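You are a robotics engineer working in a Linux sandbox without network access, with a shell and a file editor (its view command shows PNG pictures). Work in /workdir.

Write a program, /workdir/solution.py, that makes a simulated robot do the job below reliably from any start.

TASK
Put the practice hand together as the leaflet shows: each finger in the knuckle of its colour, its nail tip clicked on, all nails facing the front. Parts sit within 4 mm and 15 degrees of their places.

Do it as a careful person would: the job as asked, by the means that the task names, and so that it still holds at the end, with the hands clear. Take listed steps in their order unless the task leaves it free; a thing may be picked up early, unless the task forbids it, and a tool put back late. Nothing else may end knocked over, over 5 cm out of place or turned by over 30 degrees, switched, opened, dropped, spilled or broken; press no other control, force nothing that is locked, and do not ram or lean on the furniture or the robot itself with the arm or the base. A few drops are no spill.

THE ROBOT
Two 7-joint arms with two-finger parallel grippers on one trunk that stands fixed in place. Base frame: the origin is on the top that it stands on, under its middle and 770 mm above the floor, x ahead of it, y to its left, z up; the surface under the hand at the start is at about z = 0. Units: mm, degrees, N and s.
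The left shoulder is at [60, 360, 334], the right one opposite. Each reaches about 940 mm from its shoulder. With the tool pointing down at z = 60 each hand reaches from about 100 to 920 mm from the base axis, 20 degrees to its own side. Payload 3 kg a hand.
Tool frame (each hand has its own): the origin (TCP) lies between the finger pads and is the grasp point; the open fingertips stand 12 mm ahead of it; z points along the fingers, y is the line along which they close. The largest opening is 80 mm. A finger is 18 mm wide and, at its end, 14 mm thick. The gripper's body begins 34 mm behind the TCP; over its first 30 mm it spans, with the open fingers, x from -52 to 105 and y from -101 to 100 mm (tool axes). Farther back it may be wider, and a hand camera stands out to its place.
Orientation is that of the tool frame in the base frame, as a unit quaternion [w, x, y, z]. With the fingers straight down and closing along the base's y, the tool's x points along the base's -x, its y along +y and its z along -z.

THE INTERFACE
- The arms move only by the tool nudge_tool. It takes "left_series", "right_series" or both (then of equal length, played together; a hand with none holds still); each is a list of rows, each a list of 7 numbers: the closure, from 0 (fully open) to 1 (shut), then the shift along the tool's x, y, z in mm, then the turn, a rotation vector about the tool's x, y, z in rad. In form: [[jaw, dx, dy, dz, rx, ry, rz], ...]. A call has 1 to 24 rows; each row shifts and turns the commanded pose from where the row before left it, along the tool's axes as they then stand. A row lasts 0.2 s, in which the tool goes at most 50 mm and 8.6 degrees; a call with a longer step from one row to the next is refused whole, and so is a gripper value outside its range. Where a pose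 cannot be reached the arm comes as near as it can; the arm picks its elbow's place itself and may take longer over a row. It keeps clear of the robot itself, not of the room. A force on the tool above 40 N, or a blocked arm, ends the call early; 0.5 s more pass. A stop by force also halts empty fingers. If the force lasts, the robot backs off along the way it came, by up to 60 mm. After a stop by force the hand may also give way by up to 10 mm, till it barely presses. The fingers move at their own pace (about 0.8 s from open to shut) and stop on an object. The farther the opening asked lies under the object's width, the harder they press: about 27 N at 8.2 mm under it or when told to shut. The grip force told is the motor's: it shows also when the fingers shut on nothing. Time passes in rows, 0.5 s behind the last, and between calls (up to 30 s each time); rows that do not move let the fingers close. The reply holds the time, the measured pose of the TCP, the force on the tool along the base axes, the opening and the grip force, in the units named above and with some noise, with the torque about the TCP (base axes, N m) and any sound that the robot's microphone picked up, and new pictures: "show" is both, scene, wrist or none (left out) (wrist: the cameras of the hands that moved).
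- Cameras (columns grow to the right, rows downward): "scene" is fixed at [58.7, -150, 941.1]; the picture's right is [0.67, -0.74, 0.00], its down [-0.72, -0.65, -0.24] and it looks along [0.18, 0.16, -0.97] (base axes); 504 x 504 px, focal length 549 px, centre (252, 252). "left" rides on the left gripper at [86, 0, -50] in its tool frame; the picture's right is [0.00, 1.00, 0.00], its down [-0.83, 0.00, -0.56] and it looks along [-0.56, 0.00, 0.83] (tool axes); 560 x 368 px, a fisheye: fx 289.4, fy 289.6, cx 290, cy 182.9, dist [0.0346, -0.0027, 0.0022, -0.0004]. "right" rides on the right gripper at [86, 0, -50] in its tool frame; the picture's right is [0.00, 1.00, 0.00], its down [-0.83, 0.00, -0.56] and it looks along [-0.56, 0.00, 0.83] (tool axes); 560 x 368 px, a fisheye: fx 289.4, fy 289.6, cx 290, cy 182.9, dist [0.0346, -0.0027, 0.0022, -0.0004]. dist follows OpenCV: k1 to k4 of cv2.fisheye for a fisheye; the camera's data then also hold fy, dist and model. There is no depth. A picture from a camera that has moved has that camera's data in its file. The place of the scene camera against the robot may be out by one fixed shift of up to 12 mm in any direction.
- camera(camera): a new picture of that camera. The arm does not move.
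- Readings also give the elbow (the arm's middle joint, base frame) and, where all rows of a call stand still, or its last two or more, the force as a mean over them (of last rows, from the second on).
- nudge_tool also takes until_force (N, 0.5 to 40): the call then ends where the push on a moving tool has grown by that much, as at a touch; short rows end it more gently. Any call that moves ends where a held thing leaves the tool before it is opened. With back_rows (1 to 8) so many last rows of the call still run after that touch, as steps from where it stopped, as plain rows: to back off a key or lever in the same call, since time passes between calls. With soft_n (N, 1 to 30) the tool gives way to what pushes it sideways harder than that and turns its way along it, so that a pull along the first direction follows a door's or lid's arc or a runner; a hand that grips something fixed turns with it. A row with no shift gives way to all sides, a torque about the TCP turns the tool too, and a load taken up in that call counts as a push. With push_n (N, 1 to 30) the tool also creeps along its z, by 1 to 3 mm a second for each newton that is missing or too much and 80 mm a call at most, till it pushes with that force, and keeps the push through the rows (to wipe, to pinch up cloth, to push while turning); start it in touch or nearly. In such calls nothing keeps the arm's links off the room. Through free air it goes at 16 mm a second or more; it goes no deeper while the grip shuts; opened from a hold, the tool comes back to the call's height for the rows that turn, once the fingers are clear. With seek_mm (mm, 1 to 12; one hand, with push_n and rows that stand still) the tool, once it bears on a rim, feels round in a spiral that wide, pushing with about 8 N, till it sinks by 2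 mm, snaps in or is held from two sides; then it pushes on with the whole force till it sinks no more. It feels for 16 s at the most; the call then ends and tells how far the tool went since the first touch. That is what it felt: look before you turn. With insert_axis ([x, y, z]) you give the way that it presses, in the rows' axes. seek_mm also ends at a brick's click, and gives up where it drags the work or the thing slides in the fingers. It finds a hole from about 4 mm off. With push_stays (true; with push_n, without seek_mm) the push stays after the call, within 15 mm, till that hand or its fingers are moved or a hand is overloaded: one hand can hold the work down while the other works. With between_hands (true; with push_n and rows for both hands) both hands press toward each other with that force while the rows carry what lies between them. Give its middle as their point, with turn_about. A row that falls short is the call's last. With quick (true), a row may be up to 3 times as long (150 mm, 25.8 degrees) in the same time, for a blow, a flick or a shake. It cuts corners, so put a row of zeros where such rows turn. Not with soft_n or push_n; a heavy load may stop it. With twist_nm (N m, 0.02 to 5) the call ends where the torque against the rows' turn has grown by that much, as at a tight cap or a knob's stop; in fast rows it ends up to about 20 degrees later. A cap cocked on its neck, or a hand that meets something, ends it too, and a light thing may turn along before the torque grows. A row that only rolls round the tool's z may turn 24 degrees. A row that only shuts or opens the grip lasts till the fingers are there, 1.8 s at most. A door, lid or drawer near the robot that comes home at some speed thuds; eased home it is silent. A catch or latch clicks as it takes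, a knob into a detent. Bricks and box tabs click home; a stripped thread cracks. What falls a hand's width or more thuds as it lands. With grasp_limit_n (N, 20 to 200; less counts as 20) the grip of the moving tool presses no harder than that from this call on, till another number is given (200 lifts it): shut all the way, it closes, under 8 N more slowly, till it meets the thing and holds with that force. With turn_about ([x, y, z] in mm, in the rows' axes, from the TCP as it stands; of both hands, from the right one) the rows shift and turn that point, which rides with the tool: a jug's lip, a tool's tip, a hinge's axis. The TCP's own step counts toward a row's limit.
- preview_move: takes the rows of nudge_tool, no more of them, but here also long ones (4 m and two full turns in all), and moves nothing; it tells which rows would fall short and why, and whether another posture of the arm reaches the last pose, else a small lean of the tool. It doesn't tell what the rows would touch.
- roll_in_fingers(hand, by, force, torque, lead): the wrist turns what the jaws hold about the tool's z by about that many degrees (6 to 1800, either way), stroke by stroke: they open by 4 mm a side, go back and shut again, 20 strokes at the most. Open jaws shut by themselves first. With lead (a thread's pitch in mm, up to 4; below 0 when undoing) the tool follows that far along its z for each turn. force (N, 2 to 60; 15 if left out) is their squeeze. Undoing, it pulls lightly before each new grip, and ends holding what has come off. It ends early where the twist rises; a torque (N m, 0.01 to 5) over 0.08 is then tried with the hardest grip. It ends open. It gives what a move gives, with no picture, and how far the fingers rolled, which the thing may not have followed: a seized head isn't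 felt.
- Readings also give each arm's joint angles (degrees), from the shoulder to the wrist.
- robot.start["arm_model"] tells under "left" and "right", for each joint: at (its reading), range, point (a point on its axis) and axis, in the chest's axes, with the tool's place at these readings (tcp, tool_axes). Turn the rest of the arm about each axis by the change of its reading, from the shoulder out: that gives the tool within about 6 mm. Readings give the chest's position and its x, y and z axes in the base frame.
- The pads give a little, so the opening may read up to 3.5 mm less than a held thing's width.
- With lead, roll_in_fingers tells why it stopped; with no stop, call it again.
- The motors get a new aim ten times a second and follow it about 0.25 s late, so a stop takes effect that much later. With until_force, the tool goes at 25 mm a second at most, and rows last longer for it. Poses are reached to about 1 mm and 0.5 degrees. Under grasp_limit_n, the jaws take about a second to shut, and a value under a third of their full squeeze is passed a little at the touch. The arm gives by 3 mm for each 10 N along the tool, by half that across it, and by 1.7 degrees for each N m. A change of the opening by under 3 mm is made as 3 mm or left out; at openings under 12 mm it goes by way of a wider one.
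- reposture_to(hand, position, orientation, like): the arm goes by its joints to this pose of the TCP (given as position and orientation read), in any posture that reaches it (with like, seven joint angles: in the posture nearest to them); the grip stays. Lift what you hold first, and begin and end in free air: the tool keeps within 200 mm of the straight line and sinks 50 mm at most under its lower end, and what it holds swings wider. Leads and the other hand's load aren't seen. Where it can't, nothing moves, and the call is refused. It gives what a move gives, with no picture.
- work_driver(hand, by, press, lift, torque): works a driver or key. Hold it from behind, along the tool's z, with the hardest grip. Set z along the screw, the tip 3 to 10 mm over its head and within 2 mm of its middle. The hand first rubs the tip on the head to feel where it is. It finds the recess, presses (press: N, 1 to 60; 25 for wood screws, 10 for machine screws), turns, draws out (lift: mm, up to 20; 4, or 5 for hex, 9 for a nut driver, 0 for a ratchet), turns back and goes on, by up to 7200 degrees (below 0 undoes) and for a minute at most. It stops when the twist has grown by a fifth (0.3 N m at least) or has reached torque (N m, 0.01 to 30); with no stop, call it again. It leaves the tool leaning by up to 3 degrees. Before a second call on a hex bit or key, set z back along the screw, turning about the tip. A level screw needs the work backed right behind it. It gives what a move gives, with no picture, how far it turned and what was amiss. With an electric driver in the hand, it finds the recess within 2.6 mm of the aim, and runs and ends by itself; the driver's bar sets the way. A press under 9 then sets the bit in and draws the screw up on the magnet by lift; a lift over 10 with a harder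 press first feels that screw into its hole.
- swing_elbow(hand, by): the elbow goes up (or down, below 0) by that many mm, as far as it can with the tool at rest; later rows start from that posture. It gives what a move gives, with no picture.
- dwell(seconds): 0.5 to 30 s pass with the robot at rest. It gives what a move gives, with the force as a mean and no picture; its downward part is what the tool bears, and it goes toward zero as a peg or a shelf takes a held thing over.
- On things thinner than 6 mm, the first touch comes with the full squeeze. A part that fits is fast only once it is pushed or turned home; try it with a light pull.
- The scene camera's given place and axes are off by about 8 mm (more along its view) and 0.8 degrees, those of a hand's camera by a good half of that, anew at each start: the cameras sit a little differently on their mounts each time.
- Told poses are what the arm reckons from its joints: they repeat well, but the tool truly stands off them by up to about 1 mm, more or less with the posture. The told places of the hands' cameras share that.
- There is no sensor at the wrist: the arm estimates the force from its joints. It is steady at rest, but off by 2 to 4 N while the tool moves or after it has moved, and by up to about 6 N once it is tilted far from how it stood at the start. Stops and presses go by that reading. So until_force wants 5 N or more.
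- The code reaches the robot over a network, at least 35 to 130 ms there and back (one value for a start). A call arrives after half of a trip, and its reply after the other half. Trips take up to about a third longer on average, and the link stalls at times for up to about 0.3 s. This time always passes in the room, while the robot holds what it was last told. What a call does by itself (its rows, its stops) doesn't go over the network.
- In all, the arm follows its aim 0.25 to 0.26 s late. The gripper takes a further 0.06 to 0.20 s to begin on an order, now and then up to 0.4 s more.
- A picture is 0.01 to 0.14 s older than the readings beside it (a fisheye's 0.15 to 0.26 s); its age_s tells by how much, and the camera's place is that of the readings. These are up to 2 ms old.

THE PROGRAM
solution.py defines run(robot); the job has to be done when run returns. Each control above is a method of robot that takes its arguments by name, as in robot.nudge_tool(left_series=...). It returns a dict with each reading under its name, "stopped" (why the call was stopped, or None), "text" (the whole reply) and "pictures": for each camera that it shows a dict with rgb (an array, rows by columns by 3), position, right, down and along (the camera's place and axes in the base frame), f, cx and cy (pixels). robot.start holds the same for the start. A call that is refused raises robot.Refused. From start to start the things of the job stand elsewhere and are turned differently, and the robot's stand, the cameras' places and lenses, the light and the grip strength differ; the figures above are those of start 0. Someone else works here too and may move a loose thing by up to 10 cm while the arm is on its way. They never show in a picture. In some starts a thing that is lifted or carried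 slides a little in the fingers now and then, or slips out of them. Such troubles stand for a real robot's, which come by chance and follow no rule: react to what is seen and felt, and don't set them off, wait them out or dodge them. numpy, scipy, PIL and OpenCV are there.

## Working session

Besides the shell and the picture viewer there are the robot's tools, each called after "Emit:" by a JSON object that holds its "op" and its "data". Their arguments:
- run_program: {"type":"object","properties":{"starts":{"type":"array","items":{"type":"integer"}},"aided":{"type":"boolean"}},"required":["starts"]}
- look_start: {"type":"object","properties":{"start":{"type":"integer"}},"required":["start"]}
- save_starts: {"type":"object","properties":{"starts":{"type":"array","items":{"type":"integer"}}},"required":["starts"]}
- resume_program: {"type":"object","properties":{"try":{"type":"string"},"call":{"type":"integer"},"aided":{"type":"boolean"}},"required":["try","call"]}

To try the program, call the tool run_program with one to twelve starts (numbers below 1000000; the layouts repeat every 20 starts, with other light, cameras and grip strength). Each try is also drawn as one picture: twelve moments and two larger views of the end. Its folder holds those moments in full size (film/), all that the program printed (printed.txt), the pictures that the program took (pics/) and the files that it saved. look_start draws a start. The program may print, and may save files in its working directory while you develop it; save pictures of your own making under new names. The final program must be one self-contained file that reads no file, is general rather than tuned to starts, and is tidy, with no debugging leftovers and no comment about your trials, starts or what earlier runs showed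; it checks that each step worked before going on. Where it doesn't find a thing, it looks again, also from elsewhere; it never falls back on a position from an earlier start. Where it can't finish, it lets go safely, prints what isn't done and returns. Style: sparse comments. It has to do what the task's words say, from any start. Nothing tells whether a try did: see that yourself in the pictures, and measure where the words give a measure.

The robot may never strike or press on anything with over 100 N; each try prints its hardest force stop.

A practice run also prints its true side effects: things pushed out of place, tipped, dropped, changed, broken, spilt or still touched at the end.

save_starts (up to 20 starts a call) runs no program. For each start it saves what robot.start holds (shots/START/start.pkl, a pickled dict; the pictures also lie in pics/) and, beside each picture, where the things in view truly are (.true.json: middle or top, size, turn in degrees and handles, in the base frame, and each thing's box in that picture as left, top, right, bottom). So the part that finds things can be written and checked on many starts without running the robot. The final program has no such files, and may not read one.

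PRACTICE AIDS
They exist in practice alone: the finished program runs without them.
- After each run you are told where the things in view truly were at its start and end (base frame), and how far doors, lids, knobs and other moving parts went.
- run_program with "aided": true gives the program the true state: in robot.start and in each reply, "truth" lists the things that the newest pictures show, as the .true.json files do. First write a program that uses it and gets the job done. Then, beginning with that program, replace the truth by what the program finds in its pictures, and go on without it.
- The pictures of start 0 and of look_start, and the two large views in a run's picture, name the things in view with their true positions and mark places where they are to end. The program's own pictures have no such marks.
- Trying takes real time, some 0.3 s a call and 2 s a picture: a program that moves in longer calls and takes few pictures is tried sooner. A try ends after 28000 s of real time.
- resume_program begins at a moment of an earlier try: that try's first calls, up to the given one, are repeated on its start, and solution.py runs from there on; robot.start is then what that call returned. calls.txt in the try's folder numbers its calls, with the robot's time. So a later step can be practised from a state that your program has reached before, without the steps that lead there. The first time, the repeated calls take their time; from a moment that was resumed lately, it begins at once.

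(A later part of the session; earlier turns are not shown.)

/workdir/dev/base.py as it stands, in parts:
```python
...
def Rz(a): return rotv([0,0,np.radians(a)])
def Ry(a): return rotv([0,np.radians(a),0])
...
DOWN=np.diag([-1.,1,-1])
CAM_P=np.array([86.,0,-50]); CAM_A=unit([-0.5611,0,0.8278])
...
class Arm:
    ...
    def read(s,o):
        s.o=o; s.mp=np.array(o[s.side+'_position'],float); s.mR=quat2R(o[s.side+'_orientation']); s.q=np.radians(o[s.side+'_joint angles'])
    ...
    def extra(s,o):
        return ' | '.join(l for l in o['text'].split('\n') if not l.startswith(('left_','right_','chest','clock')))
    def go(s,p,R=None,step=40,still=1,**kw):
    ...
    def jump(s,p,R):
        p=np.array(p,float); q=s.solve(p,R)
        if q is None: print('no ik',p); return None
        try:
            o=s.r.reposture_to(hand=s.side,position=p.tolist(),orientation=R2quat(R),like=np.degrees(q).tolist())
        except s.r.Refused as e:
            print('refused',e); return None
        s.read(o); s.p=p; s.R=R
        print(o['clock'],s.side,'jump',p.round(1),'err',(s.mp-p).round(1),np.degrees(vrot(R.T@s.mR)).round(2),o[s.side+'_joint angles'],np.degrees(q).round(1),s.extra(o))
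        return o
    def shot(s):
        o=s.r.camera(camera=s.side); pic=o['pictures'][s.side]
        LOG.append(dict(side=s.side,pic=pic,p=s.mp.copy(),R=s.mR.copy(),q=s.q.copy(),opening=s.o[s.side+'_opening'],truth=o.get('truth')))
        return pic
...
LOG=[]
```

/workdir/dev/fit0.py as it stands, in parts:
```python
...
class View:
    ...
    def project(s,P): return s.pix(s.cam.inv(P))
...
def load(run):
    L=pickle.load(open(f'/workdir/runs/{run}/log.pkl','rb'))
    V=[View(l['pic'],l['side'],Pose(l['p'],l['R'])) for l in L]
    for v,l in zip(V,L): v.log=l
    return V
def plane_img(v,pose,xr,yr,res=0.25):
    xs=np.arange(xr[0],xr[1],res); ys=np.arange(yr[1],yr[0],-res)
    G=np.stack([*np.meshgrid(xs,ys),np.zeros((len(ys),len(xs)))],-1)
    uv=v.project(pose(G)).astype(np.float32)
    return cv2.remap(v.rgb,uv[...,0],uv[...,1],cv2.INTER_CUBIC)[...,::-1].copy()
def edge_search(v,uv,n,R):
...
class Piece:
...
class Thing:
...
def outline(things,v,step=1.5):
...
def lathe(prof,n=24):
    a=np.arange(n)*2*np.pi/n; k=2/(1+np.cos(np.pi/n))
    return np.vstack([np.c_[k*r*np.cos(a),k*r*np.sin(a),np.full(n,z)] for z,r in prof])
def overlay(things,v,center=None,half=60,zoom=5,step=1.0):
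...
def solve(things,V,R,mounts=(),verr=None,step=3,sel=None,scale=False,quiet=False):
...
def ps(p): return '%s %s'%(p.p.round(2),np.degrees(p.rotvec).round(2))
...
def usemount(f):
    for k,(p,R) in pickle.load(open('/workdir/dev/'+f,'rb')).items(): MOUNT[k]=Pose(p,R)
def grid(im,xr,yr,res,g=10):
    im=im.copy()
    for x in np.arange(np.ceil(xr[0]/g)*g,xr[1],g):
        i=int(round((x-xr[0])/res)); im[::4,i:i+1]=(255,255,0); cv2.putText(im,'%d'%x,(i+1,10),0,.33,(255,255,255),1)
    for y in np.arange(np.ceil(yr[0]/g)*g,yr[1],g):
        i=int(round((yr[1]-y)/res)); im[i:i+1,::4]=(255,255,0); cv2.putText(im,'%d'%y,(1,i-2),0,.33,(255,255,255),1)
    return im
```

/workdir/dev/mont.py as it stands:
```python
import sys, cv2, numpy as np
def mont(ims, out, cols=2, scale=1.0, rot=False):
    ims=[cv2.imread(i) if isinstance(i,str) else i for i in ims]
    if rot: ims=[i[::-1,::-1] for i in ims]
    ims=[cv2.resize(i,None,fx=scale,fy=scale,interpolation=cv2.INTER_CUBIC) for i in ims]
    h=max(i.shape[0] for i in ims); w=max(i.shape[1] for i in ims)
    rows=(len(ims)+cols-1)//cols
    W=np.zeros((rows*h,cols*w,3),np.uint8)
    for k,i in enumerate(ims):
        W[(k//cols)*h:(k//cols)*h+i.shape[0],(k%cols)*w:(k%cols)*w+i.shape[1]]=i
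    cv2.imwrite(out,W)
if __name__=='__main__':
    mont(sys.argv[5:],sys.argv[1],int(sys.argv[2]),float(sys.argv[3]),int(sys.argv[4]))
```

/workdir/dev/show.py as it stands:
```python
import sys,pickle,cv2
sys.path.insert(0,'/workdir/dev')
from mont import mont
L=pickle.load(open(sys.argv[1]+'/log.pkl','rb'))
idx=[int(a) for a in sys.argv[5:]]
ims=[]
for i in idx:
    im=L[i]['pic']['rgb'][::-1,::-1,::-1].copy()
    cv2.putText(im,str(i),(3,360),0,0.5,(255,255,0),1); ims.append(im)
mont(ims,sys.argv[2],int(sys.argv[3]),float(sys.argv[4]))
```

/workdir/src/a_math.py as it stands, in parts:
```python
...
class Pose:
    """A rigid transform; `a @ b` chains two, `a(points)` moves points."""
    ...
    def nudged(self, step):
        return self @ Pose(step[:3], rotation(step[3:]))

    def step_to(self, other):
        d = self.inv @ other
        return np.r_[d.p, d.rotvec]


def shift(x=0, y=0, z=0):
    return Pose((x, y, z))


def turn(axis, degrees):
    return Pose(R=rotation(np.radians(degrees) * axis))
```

View /workdir/v/a.png

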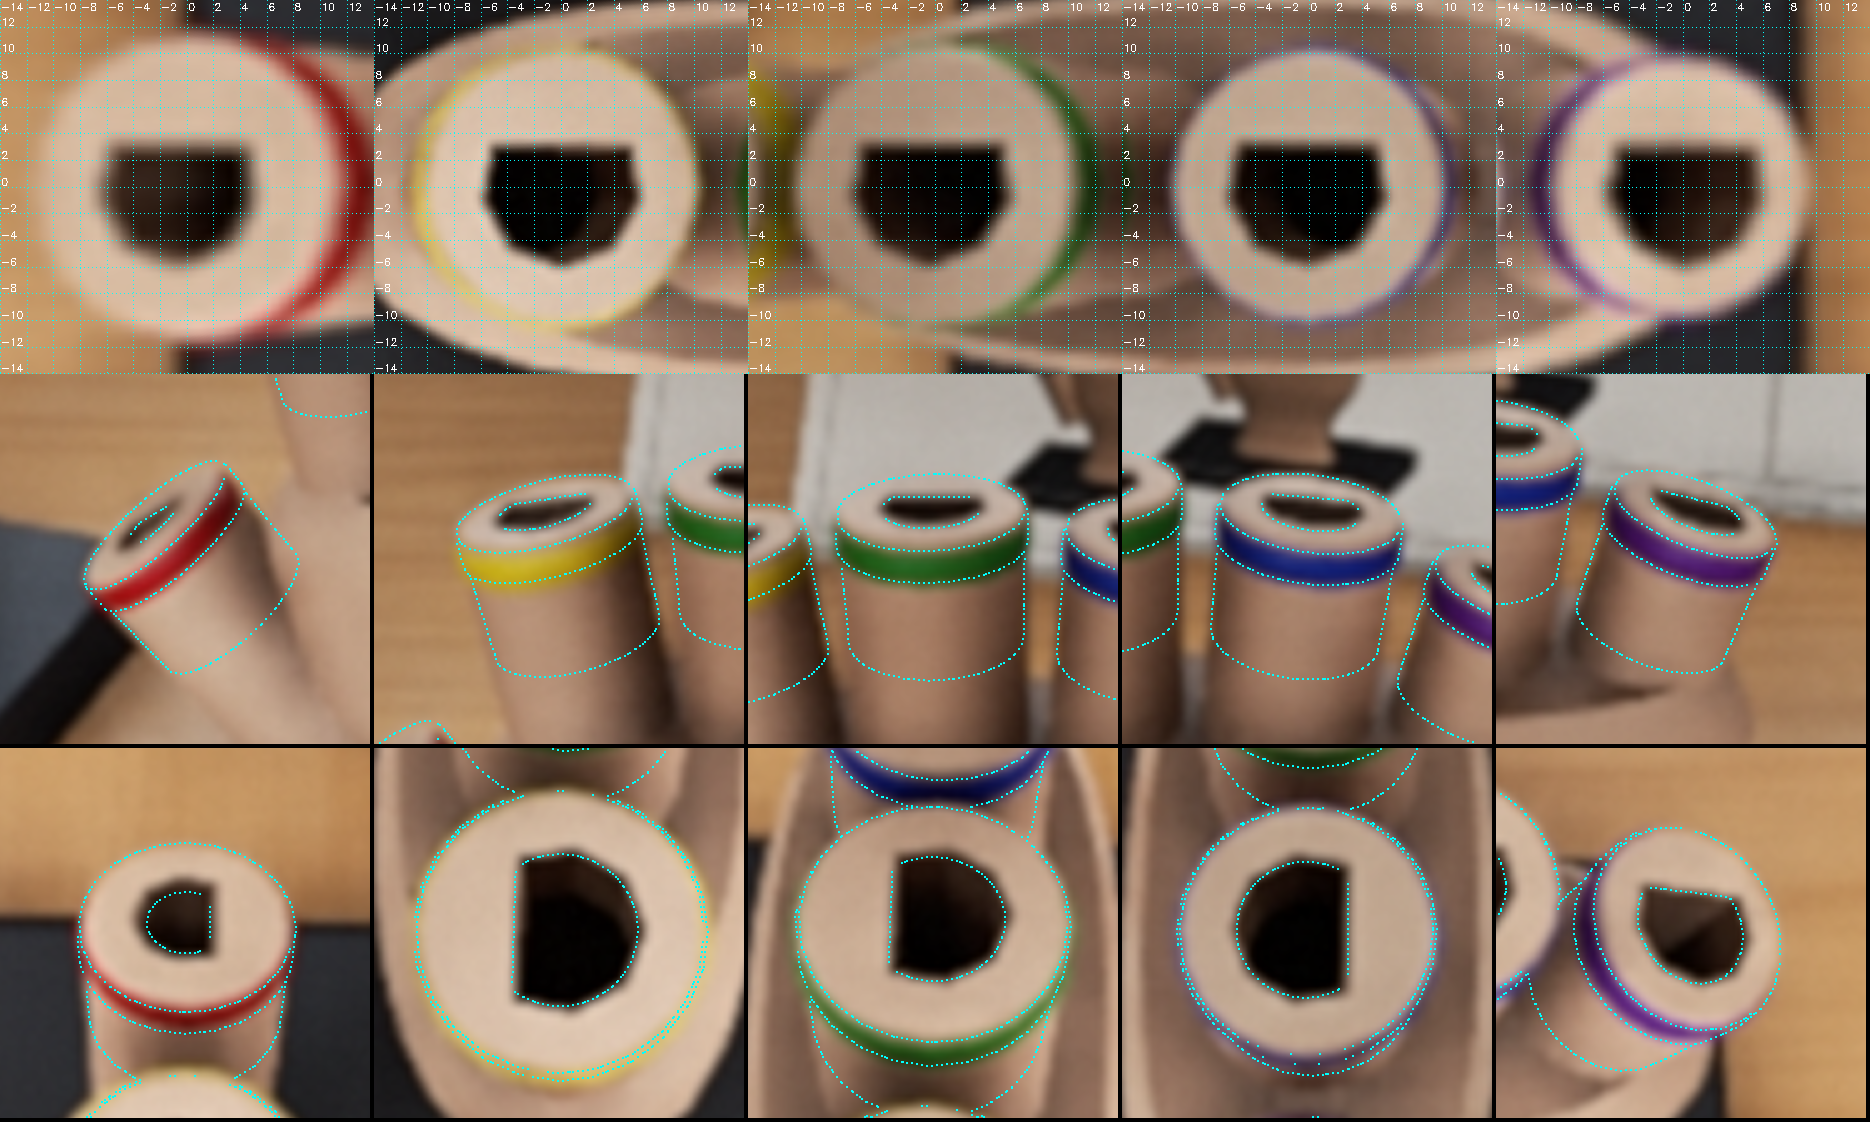

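```bash
cd /workdir; cat > dev/e3.py <<'EOF'
def grip(A,w,**kw):
    A.jaw=float(np.clip(1-w/80,0,1))
    o=A.r.nudge_tool(**{A.side+'_series':[[A.jaw,0,0,0,0,0,0]]*3},**kw); A.read(o)
    print('grip',w,o[A.side+'_opening'],o[A.side+'_finger_force'],o[A.side+'_force'],A.extra(o))
def side_view(A,B,tgt,dist,az,el):
    # B's camera looks at tgt along azimuth az, el degrees downward
    R=Rz(az)@DOWN@Ry(-(90-34.1-el))
    p=np.array(tgt,float)-R@(CAM_P+CAM_A*dist)
    B.go(p,R,still=2); B.shot(); LOG[-1]['other']=(A.mp.copy(),A.mR.copy())
def run(robot):
    L=Arm(robot,'left'); R=Arm(robot,'right')
    T={t['name']:t for t in robot.start['truth']}
    c=lambda n:np.array(T[n]['centre'])
    L.go(L.p+[0,0,120]); R.go(R.p+[0,0,100])
    for n,top in (('middle finger',77),('ring finger',71),('index finger',67),('little finger',55),('thumb',45)):
        L.jump([300,520,520],Rz(30)@DOWN)
        t=T['practice '+n]; p=c('practice '+n); Rg=Rz(t['yaw']+180)@DOWN
        R.jump([p[0],p[1],330],Rg)
        grip(R,36)
        R.go([p[0],p[1],top+40]); R.shot()
        R.go([p[0],p[1],top-2],step=15); R.shot()
        grip(R,0); R.shot()
        R.go([p[0],p[1],top+40],step=10); R.shot()
        R.go([p[0],p[1],330])
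        R.jump([380,-60,380],Rz(0)@DOWN@Ry(0)); R.shot()
        mid=np.array([380,-60,380-(top-20)/2])
        Rl=Rz(-90)@DOWN@Ry(-56)
        L.jump(mid-Rl@(CAM_P+CAM_A*260),Rl)
        L.shot()
        side_view(R,L,mid,170,-90,0)
        R.go(R.p,Rz(45)@DOWN); side_view(R,L,mid,170,-90,0)
        side_view(R,L,mid,230,-90,0)
        R.go(R.p,Rz(90)@DOWN); L.shot(); LOG[-1]['other']=(R.mp.copy(),R.mR.copy())
        R.go(R.p,Rz(180)@DOWN); side_view(R,L,mid,170,-90,0)
        side_view(R,L,mid,260,-90,0)
        L.jump([300,520,520],Rz(30)@DOWN)
        R.jump([p[0],p[1],330],Rg)
        R.go([p[0],p[1],top+25]); R.go([p[0],p[1],top-2],step=5,until_force=10)
        grip(R,36)
        R.go([p[0],p[1],330])
        if n=='ring finger': break
    pickle.dump(LOG,open('log.pkl','wb'))
EOF
sed -i 's/,np.degrees(q).round(1),s.extra(o))/,s.extra(o))/; s/if not l.startswith((/if "joints allow" not in l and not l.startswith((/' dev/base.py
cat dev/base.py dev/e3.py > solution.py
```

```text
(no output)
```

Emit:
{"op": "run_program", "data": {"starts": [0], "aided": true}}

```text
start 0: the program ran to its end; ended at 97 s after 74 calls; force stops 0; side effects: none; picture: runs/005_start0/film.png
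truly, at the start (base frame, mm): practice hand middle [256.0, 20.0, 66.0], turned -91.0 degrees; practice thumb middle [354.0, 272.0, 29.0], turned -91.0 degrees; practice index finger middle [329.0, 164.0, 40.0], turned -123.0 degrees; practice middle finger middle [284.0, 260.0, 45.0], turned -95.0 degrees; practice ring finger middle [341.0, 218.0, 42.0], turned -78.0 degrees; practice little finger middle [272.0, 205.0, 34.0], turned -113.0 degrees; red nail tip middle [249.0, -212.0, 31.0], turned -118.0 degrees; yellow nail tip middle [287.0, -240.0, 20.0], turned 167.0 degrees; green nail tip middle [245.0, -278.0, 21.0], turned -127.0 degrees; blue nail tip middle [318.0, -201.0, 31.0], turned -111.0 degrees; purple nail tip middle [293.0, -308.0, 31.0], turned -89.0 degrees; practice hand leaflet middle [597.0, -126.0, 133.0], turned -103.0 degrees; nail tip board middle [277.0, -248.0, 9.0], turned -103.0 degrees; finger block middle [312.0, 225.0, 10.0], turned -103.0 degrees
truly, at the end (base frame, mm): practice hand middle [256.0, 20.0, 66.0], turned -91.0 degrees; practice thumb middle [353.0, 271.0, 29.0], turned -91.0 degrees; practice index finger middle [329.0, 164.0, 40.0], turned -123.0 degrees; practice middle finger middle [284.0, 260.0, 45.0], turned -84.0 degrees; practice ring finger middle [341.0, 218.0, 42.0], turned -66.0 degrees; practice little finger middle [272.0, 205.0, 34.0], turned -113.0 degrees; red nail tip middle [249.0, -212.0, 31.0], turned -118.0 degrees; yellow nail tip middle [287.0, -240.0, 20.0], turned 167.0 degrees; green nail tip middle [245.0, -278.0, 21.0], turned -127.0 degrees; blue nail tip middle [318.0, -201.0, 31.0], turned -111.0 degrees; purple nail tip middle [293.0, -308.0, 31.0], turned -89.0 degrees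; finger block middle [312.0, 225.0, 10.0], turned -103.0 degrees
 2.0, 105.9, -1.5, 41.3, -36.8] [1.9, -0.7, 0.0] 
58.3 right go [341. 218.  69.] err [ 0.   0.2 -0.2] [-0.18  0.14  0.23] [62.0, 37.8, 2.1, 105.2, -2.0, 37.3, -36.5] [1.9, -0.2, -0.3] 
grip 0 16.5 27.2 [1.9, -0.2, -0.3] 
61.6 right go [341. 218. 111.] err [-0.4 -0.1 -0.3] [-0.18  0.14  0.23] [61.6, 33.0, 2.6, 106.1, -2.1, 41.2, -36.4] [0.9, -1.1, -1.4] 
63.6 right go [341. 218. 330.] err [-0.3 -0.2  0.1] [-0.18  0.14  0.23] [59.4, 16.8, 5.3, 96.5, -1.6, 67.1, -36.7] [1.3, 0.0, -1.6] 
66.3 right jump [380. -60. 380.] err [ 0.3 -0.4 -0.1] [0.23 0.   0.  ] [45.0, -20.8, -1.7, 133.4, -0.8, 67.6, 43.7] 
69.4 left jump [380.  110.5 397.2] err [-0.1 -0.3 -0.3] [ 0.03  0.08 -0.11] [35.9, -38.9, -12.2, 156.0, 58.4, 51.0, -99.7] 
71.0 left go [380.   20.4 397.6] err [1.5 5.2 2.2] [-0.3  -1.87 -0.39] [43.5, -29.7, -6.5, 150.1, 70.5, 42.2, -101.3] [2.2, 16.4, 3.4] 
73.0 right go [380. -60. 380.] err [-0.1  0.3 -0.3] [ 0.15 -0.06  0.33] [50.5, -21.0, -6.5, 133.6, -2.7, 67.3, 0.8] [0.1, -1.1, 0.3] 
74.1 left go [380.   20.4 397.6] err [-0.3  0.4 -0.2] [-0.    0.02 -0.18] [43.3, -29.0, -5.2, 149.6, 68.7, 41.8, -99.3] [-0.2, 0.3, 0.6] 
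75.5 left go [380.   80.4 397.6] err [ 0.   0.  -0.6] [ 0.03 -0.02 -0.11] [38.6, -35.9, -9.7, 154.3, 62.1, 47.7, -99.5] [2.0, -1.3, 2.0] 
77.7 right go [380. -60. 380.] err [-0.1  0.4 -0.3] [ 0.16 -0.    0.32] [56.1, -21.3, -11.6, 133.6, -4.6, 67.4, -42.7] [1.3, -1.0, -0.9] 
80.9 right go [380. -60. 380.] err [ 0.2  0.3 -0.4] [0.23 0.11 0.34] [70.1, -23.1, -24.1, 133.5, -9.9, 67.8, -128.2] [1.1, -0.8, -0.4] 
82.2 left go [380.   20.4 397.6] err [1.  2.1 0.8] [-0.3  -0.93 -0.39] [43.4, -29.2, -5.7, 149.8, 69.8, 41.8, -100.2] [0.7, 8.5, 1.2] 
83.8 left go [380.  110.4 397.5] err [ 0.  -0.2  0.2] [-0.    0.02 -0.18] [35.8, -38.9, -12.2, 156.0, 58.3, 51.0, -99.5] [1.3, 0.4, 0.6] 
86.9 left jump [300. 520. 520.] err [-0.2 -0.3 -0.1] [ 0.25 -0.05 -0.02] [-32.6, -47.0, -0.7, 131.7, -0.3, 95.3, -3.2] 
89.8 right jump [341. 218. 330.] err [-0.2  0.1 -0.2] [ 0.16  0.02 -0.34] [62.6, 16.6, 1.8, 96.8, -0.8, 66.5, -37.7] 
91.7 right go [341. 218.  96.] err [-0.4  0.2  0.2] [-0.14 -0.18  0.23] [62.4, 34.5, 1.8, 106.1, -1.2, 39.3, -37.0] [0.7, -0.9, -0.7] 
93.7 right go [341. 218.  69.] err [-0.1 -0.1  0.3] [-0.23 -0.11  0.23] [62.3, 37.6, 1.9, 105.5, -1.5, 36.8, -36.9] [0.7, -0.8, 0.0] 
grip 36 36.3 0.1 [0.7, -0.8, -0.1] 
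97.3 right go [341. 218. 330.] err [ 0.5 -0.3  0.4] [-0.14 -0.18  0.23] [59.7, 16.6, 4.9, 96.7, -1.3, 66.7, -37.0] [0.8, -1.2, -1.4]
```

```bash
cd /workdir; python3 dev/show.py runs/005_start0 v/a.png 3 1.15 1 2 3 4 5 6 8 9 11
```

```text
(no output)
```

View /workdir/v/a.png

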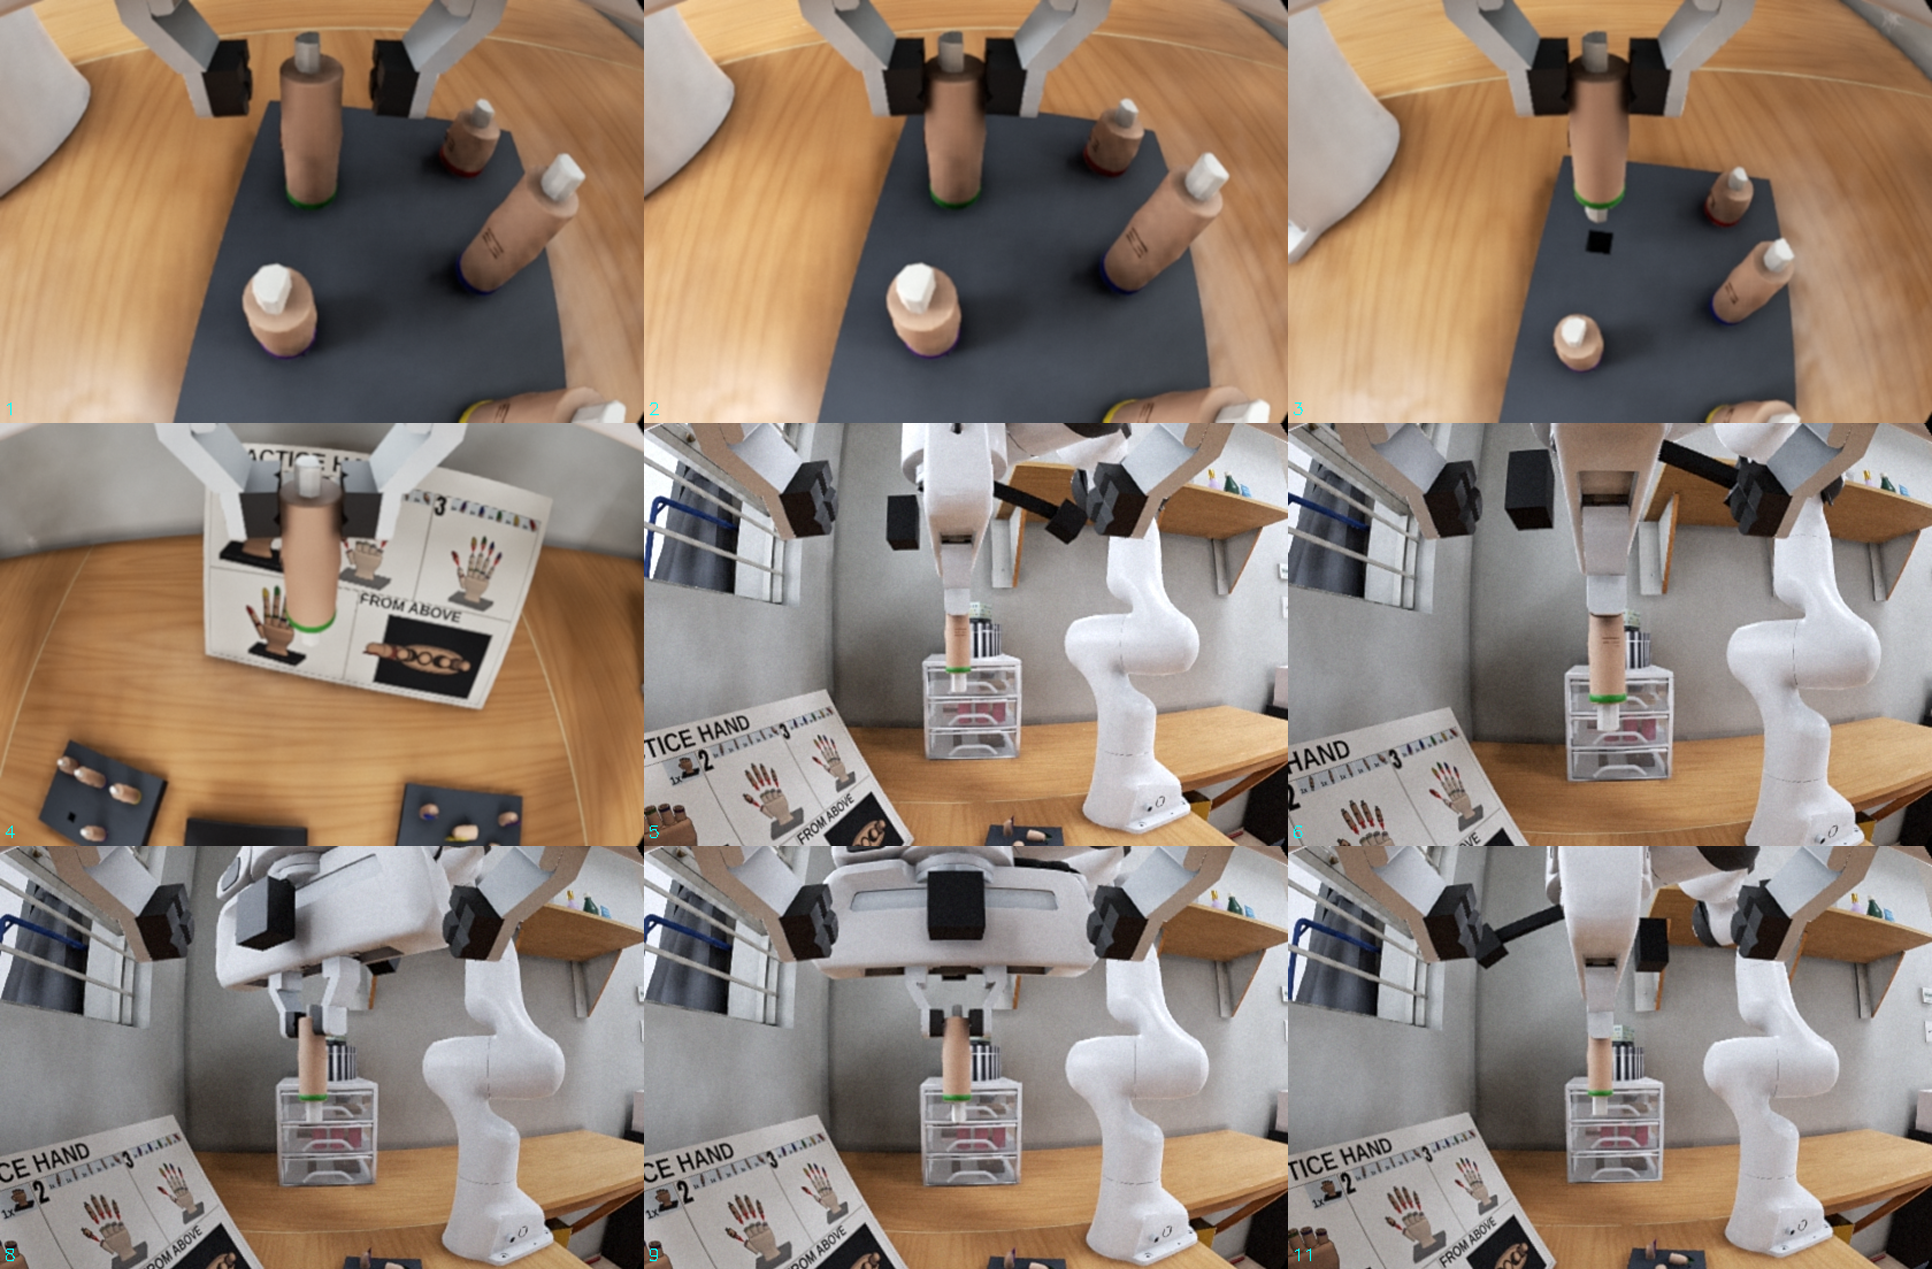

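```bash
cd /workdir/dev; cat > t.py <<'EOF'
exec(open('/workdir/dev/fit0.py').read())
V=load('005_start0'); usemount('mount0.pkl')
ims=[]
for i,rot in ((5,0),(9,90)):
    v=V[i]; o=V[6].log['other'] if i==5 else v.log['other']; T=Pose(*o)
    F=T@turn(Z,rot)@turn(X,-90)
    xr,yr=(-115,115),(-80,130)
    ims.append(grid(plane_img(v,F,xr,yr,.3),xr,yr,.3))
mont(ims,'/workdir/v/a.png',2,1)
ims=[]
for i,rot in ((6,0),(7,-45),(9,90),(10,0),(18,0),(19,-45),(22,0)):
    v=V[i]; T=Pose(*v.log['other'])
    F=T@turn(Z,rot)@turn(X,-90)
    xr,yr=(-16,16),(-76,16)
    ims.append(grid(plane_img(v,F,xr,yr,.125),xr,yr,.125,4))
mont(ims,'/workdir/v/b.png',7,1)
EOF
python3 t.py; grep grip ../runs/005_start0/printed.txt
```

```text
grip 36 36.3 0.0 [1.0, -0.6, -0.1] 
grip 0 17.3 26.6 [0.9, 0.9, 1.0] 
grip 36 35.9 0.1 [0.4, -0.2, 0.3] 
grip 36 35.9 0.0 [2.1, -1.1, -0.2] 
grip 0 16.5 27.2 [1.9, -0.2, -0.3] 
grip 36 36.3 0.1 [0.7, -0.8, -0.1] 
```

View /workdir/v/a.png

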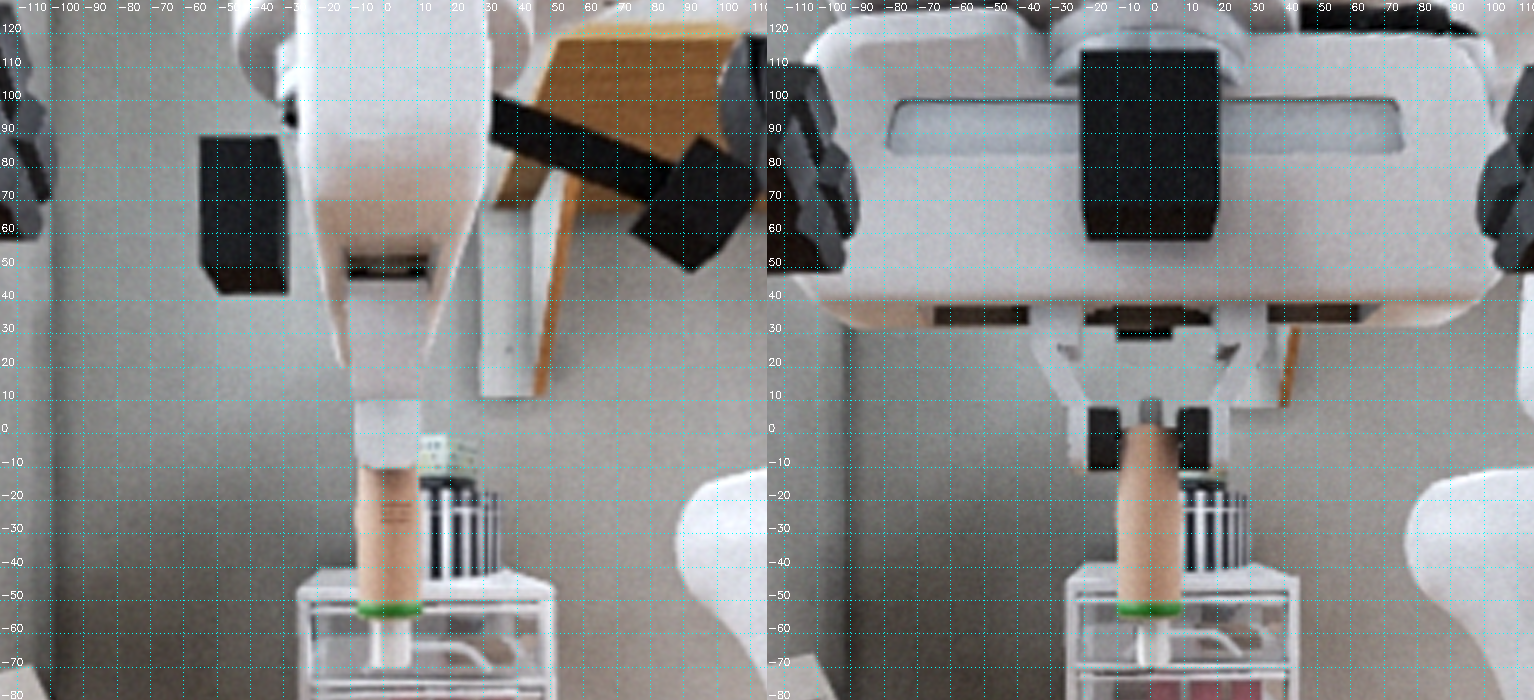

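View /workdir/v/b.png

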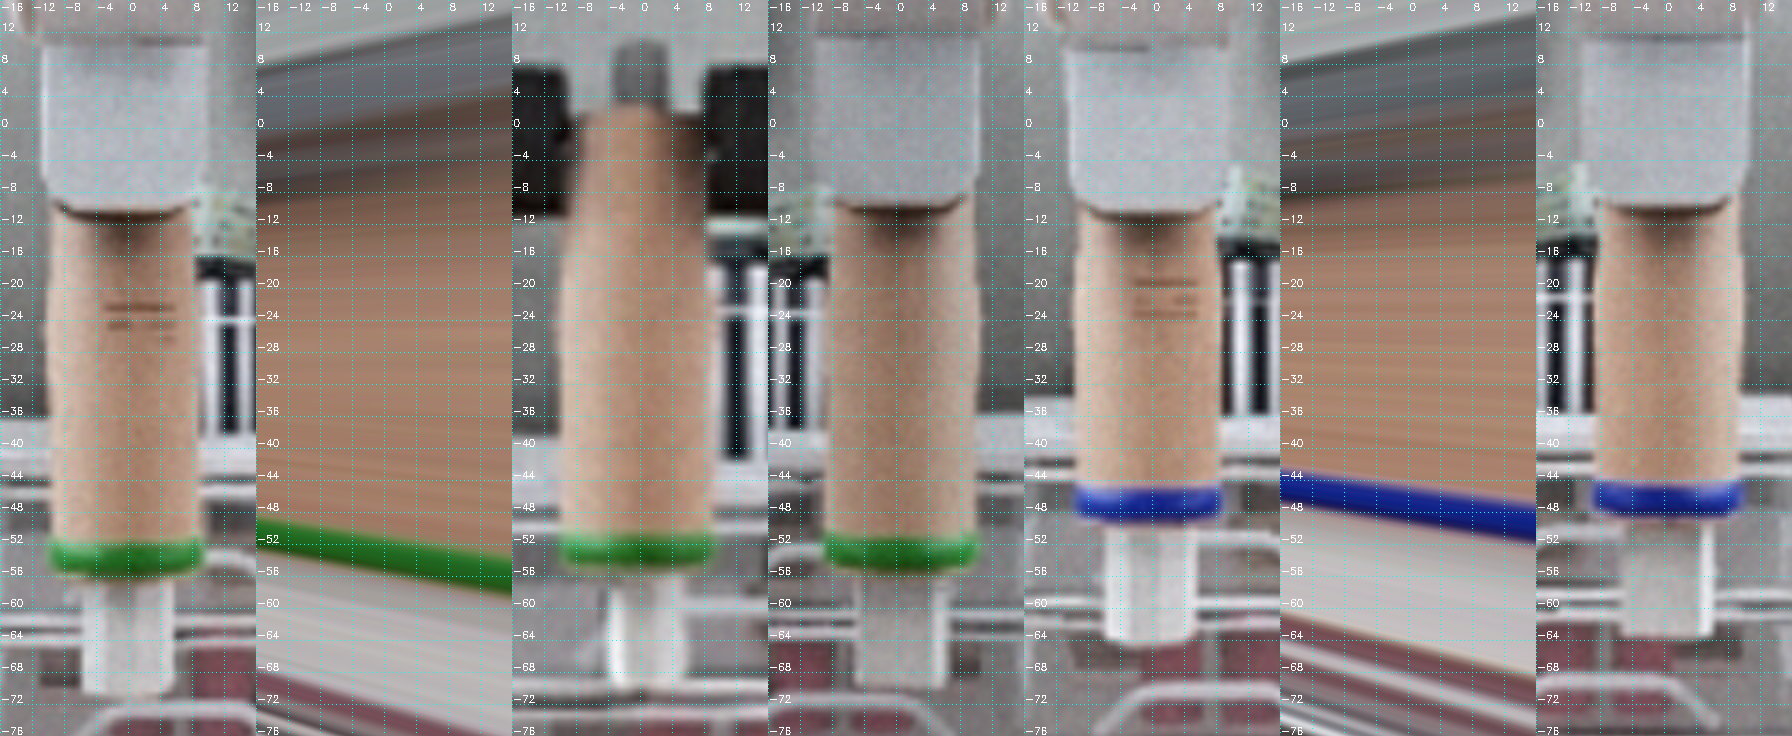

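```bash
cd /workdir/dev; cat >> fit0.py <<'EOF'
from scipy.spatial import cKDTree
def shape_step(make,par,things,V,R=2,sel=None,free=None,h=.15,step=1.5,damp=1.):
    """make(par)->list of piece lists (one per thing); joint step on poses and parameters"""
    for t,pcs in zip(things,make(par)): t.pieces=pcs; t.v=np.vstack([p.v for p in pcs])
    obs=[]
    for v in V:
        o=outline(things,v,step)
        if o is None or not len(o['uv']): continue
        d,ok,_,_=edge_search(v,o['uv'],o['n'],R)
        if sel is not None: ok&=sel(o,v)
        o={k:a[ok] for k,a in o.items()}; o['d']=d[ok]
        if ok.sum(): obs.append((v,o))
    keys=free or list(par); cols=[]
    def key(o): return np.c_[o['uv'],50*np.minimum(o['li'],o['lo']),50*np.maximum(o['li'],o['lo'])]
    for k in keys:
        p2=dict(par); p2[k]+=h
        T2=[Thing(t.name,pcs,t.pose) for t,pcs in zip(things,make(p2))]; c=[]
        for v,o in obs:
            o2=outline(T2,v,step); dd,j=cKDTree(key(o2)).query(key(o))
            c.append(np.clip(((o2['uv'][j]-o['uv'])*o['n']).sum(1),-1,1)*(dd<2)/h)
        cols.append(np.concatenate(c))
    Jp=[]
    for v,o in obs:
        P=o['P']; u0=v.project(P); g=np.stack([((v.project(P+e*.05)-u0)*o['n']).sum(1)/.05 for e in np.eye(3)],1)
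        J=np.zeros((len(P),6*len(things)))
        for i,t in enumerate(things):
            m=o['who']==i; J[m,6*i:6*i+6]=np.c_[g@t.pose.R,np.cross(P-t.pose.p,g)@t.pose.R][m]
        Jp.append(J)
    J=np.c_[np.vstack(Jp),np.array(cols).T]; r=np.concatenate([o['d'] for v,o in obs])
    W=np.r_[np.concatenate([1/t.sig**2 for t in things]),np.full(len(keys),damp)]
    b=np.r_[np.concatenate([t.pose.step_to(t.prior) for t in things]),np.zeros(len(keys))]; x=np.zeros(len(W))
    for c in np.geomspace(R,.7,5):
        w=1/(1+((r-J@x)/c)**2)**2/4
        x=np.linalg.solve(J.T@(J*w[:,None])+np.diag(W),J.T@(w*r)+W*b)
    for i,t in enumerate(things): t.pose=t.pose.nudged(x[6*i:6*i+6])
    for k,d in zip(keys,x[6*len(things):]): par[k]+=d
    for t,pcs in zip(things,make(par)): t.pieces=pcs; t.v=np.vstack([p.v for p in pcs])
    print('mad',np.median(np.abs(r)).round(3),{k:round(float(v),2) for k,v in par.items()})
def ellipsoid(c,rad,tilt=0):
    t=np.linspace(0,np.pi,13)
    return turn(X,tilt)(lathe([(np.cos(a),max(np.sin(a),1e-3)) for a in t],16)*rad)+c
def dee(r,flat,z0,z1):
    a=np.radians([180,225,270,315,360]); k=r-flat*np.tan(np.pi/8)
    xy=np.r_[np.c_[r*np.cos(a),r*np.sin(a)],[[k,flat],[-k,flat]]]
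    return np.array([[x,y,z] for x,y in xy for z in (z0,z1)])
EOF
cat > t.py <<'EOF'
exec(open('/workdir/dev/fit0.py').read())
V=load('004_start0'); usemount('mount0.pkl')
def tip(p,lab):
    r=p['r']
    return [Piece(2,lathe([(0,r),(p['z1'],r+p['d1']),(p['z2'],r+p['d2']),(p['z3'],r+p['d3'])])),
            Piece(lab,ellipsoid([0,p['ny'],p['nz']],[p['a'],p['b'],p['c']],p['t']*5))]
Tr={'red':(249,-212,-118,9.5),'blue':(318,-201,-111,8.5),'purple':(293,-308,-89,7.7),'yellow':(287,-240,167,8.5),'green':(245,-278,-127,8.8)}
res={}; ims=[]
for n,(x,y,yaw,r) in Tr.items():
    par=dict(r=r,z1=13,d1=0,z2=21,d2=-1.2,z3=26,d3=-3.7,ny=-r+.8,nz=23,a=r*.8,b=1.8,c=15,t=0)
    if n in('yellow','green'):
        h={'yellow':77,'green':143}[n]
        pose=shift(x,y,21)@turn(Z,h)@turn(Y,90)@turn(Z,0)@shift(z=-19)
        pose=shift(x,y,21)@turn(Z,h)@turn(Y,90)@turn(Z,180+15 if n=='yellow' else 15)@shift(z=-19)
        sig=(3,3,3,.1,.1,.5)
    else: pose=shift(x,y,12.6)@turn(Z,yaw); sig=(3,3,.05,.002,.002,.3)
    t=Thing(n,tip(par,5),pose,sig); vs=V[26:]
    for R in (8,5,3,2): solve([t],vs,R,quiet=True,step=1.5)
    for i in range(3): shape_step(lambda p:[tip(p,5)],par,[t],vs,R=3 if i==0 else 2)
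    print(n,ps(t.pose),t.pose.R[:,1],t.pose.R[:,2])
    ims+=[overlay([t],V[i],t.pose([0,0,18]),45,3) for i in (26,27,28,29,30,34)]
mont(ims,'/workdir/v/a.png',6,1)
EOF
time python3 t.py
```

```text
mad 1.065 {'r': 9.43, 'z1': 13.1, 'd1': 0.36, 'z2': 21.54, 'd2': -0.33, 'z3': 27.03, 'd3': -3.03, 'ny': -8.26, 'nz': 22.29, 'a': 7.49, 'b': 1.6, 'c': 16.05, 't': 0.48}
mad 0.493 {'r': 9.39, 'z1': 13.23, 'd1': 0.42, 'z2': 21.81, 'd2': -0.29, 'z3': 27.4, 'd3': -3.09, 'ny': -7.94, 'nz': 22.0, 'a': 7.59, 'b': 1.39, 'c': 16.28, 't': 0.92}
mad 0.46 {'r': 9.39, 'z1': 13.23, 'd1': 0.44, 'z2': 21.99, 'd2': -0.33, 'z3': 27.59, 'd3': -3.24, 'ny': -7.66, 'nz': 21.79, 'a': 7.63, 'b': 1.24, 'c': 16.38, 't': 1.35}
red [ 248.8  -212.14   12.61] [  -0.03    0.01 -111.83] [ 0.93 -0.37 -0.  ] [0. 0. 1.]
mad 1.035 {'r': 8.25, 'z1': 13.57, 'd1': 0.33, 'z2': 21.69, 'd2': -0.27, 'z3': 27.0, 'd3': -2.97, 'ny': -7.34, 'nz': 21.52, 'a': 7.06, 'b': 2.24, 'c': 15.85, 't': 0.37}
mad 0.546 {'r': 8.17, 'z1': 13.79, 'd1': 0.4, 'z2': 21.95, 'd2': -0.18, 'z3': 27.32, 'd3': -2.57, 'ny': -7.19, 'nz': 21.05, 'a': 7.05, 'b': 2.65, 'c': 16.01, 't': 0.47}
mad 0.426 {'r': 8.13, 'z1': 13.93, 'd1': 0.48, 'z2': 22.03, 'd2': -0.15, 'z3': 27.36, 'd3': -2.51, 'ny': -7.1, 'nz': 20.72, 'a': 7.09, 'b': 2.68, 'c': 16.1, 't': 0.55}
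blue [ 318.51 -200.33   12.6 ] [   0.01    0.01 -106.2 ] [ 0.96 -0.28 -0.  ] [-0. -0.  1.]
mad 1.025 {'r': 7.69, 'z1': 13.08, 'd1': 0.27, 'z2': 21.18, 'd2': -0.26, 'z3': 26.72, 'd3': -2.56, 'ny': -6.74, 'nz': 21.59, 'a': 6.79, 'b': 1.9, 'c': 15.45, 't': 0.02}
mad 0.554 {'r': 7.68, 'z1': 13.11, 'd1': 0.31, 'z2': 21.39, 'd2': -0.17, 'z3': 27.43, 'd3': -2.56, 'ny': -6.63, 'nz': 21.22, 'a': 6.85, 'b': 1.99, 'c': 15.72, 't': 0.01}
mad 0.466 {'r': 7.66, 'z1': 13.09, 'd1': 0.36, 'z2': 21.66, 'd2': -0.18, 'z3': 27.71, 'd3': -2.71, 'ny': -6.55, 'nz': 21.08, 'a': 6.88, 'b': 2.1, 'c': 15.85, 't': 0.04}
purple [ 293.78 -307.96   12.61] [  0.    -0.   -90.88] [ 1.   -0.02  0.  ] [-0.  0.  1.]
mad 0.694 {'r': 8.74, 'z1': 13.19, 'd1': 0.01, 'z2': 21.27, 'd2': -0.62, 'z3': 26.81, 'd3': -3.21, 'ny': -7.32, 'nz': 22.25, 'a': 6.35, 'b': 2.09, 'c': 15.87, 't': 0.28}
mad 0.391 {'r': 8.74, 'z1': 13.26, 'd1': 0.03, 'z2': 21.41, 'd2': -0.59, 'z3': 27.29, 'd3': -3.44, 'ny': -7.02, 'nz': 21.8, 'a': 6.48, 'b': 2.18, 'c': 16.51, 't': 0.54}
mad 0.363 {'r': 8.71, 'z1': 13.26, 'd1': 0.11, 'z2': 21.65, 'd2': -0.58, 'z3': 27.47, 'd3': -3.6, 'ny': -6.75, 'nz': 21.35, 'a': 6.55, 'b': 2.39, 'c': 16.99, 't': 0.75}
yellow [ 284.66 -258.87   22.44] [-72.94 -71.7  -79.31] [ 0.98 -0.13  0.12] [ 0.14  0.99 -0.02]
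mad 0.605 {'r': 8.93, 'z1': 13.21, 'd1': -0.07, 'z2': 21.26, 'd2': -0.87, 'z3': 27.17, 'd3': -3.66, 'ny': -7.94, 'nz': 23.42, 'a': 6.52, 'b': 0.85, 'c': 14.9, 't': -0.22}
mad 0.358 {'r': 8.88, 'z1': 13.39, 'd1': 0.06, 'z2': 21.38, 'd2': -0.64, 'z3': 27.62, 'd3': -3.66, 'ny': -7.75, 'nz': 23.41, 'a': 6.08, 'b': 0.36, 'c': 14.81, 't': -0.18}
mad 0.29 {'r': 8.85, 'z1': 13.51, 'd1': 0.09, 'z2': 21.55, 'd2': -0.63, 'z3': 27.77, 'd3': -3.73, 'ny': -7.62, 'nz': 23.57, 'a': 5.71, 'b': 0.18, 'c': 14.77, 't': -0.01}
green [ 262.1  -287.59   22.43] [  94.17  -75.71 -119.05] [-0.37 -0.59  0.72] [-0.85  0.52 -0.01]
real	0m6.690s
user	0m13.020s
sys	0m0.210s
```

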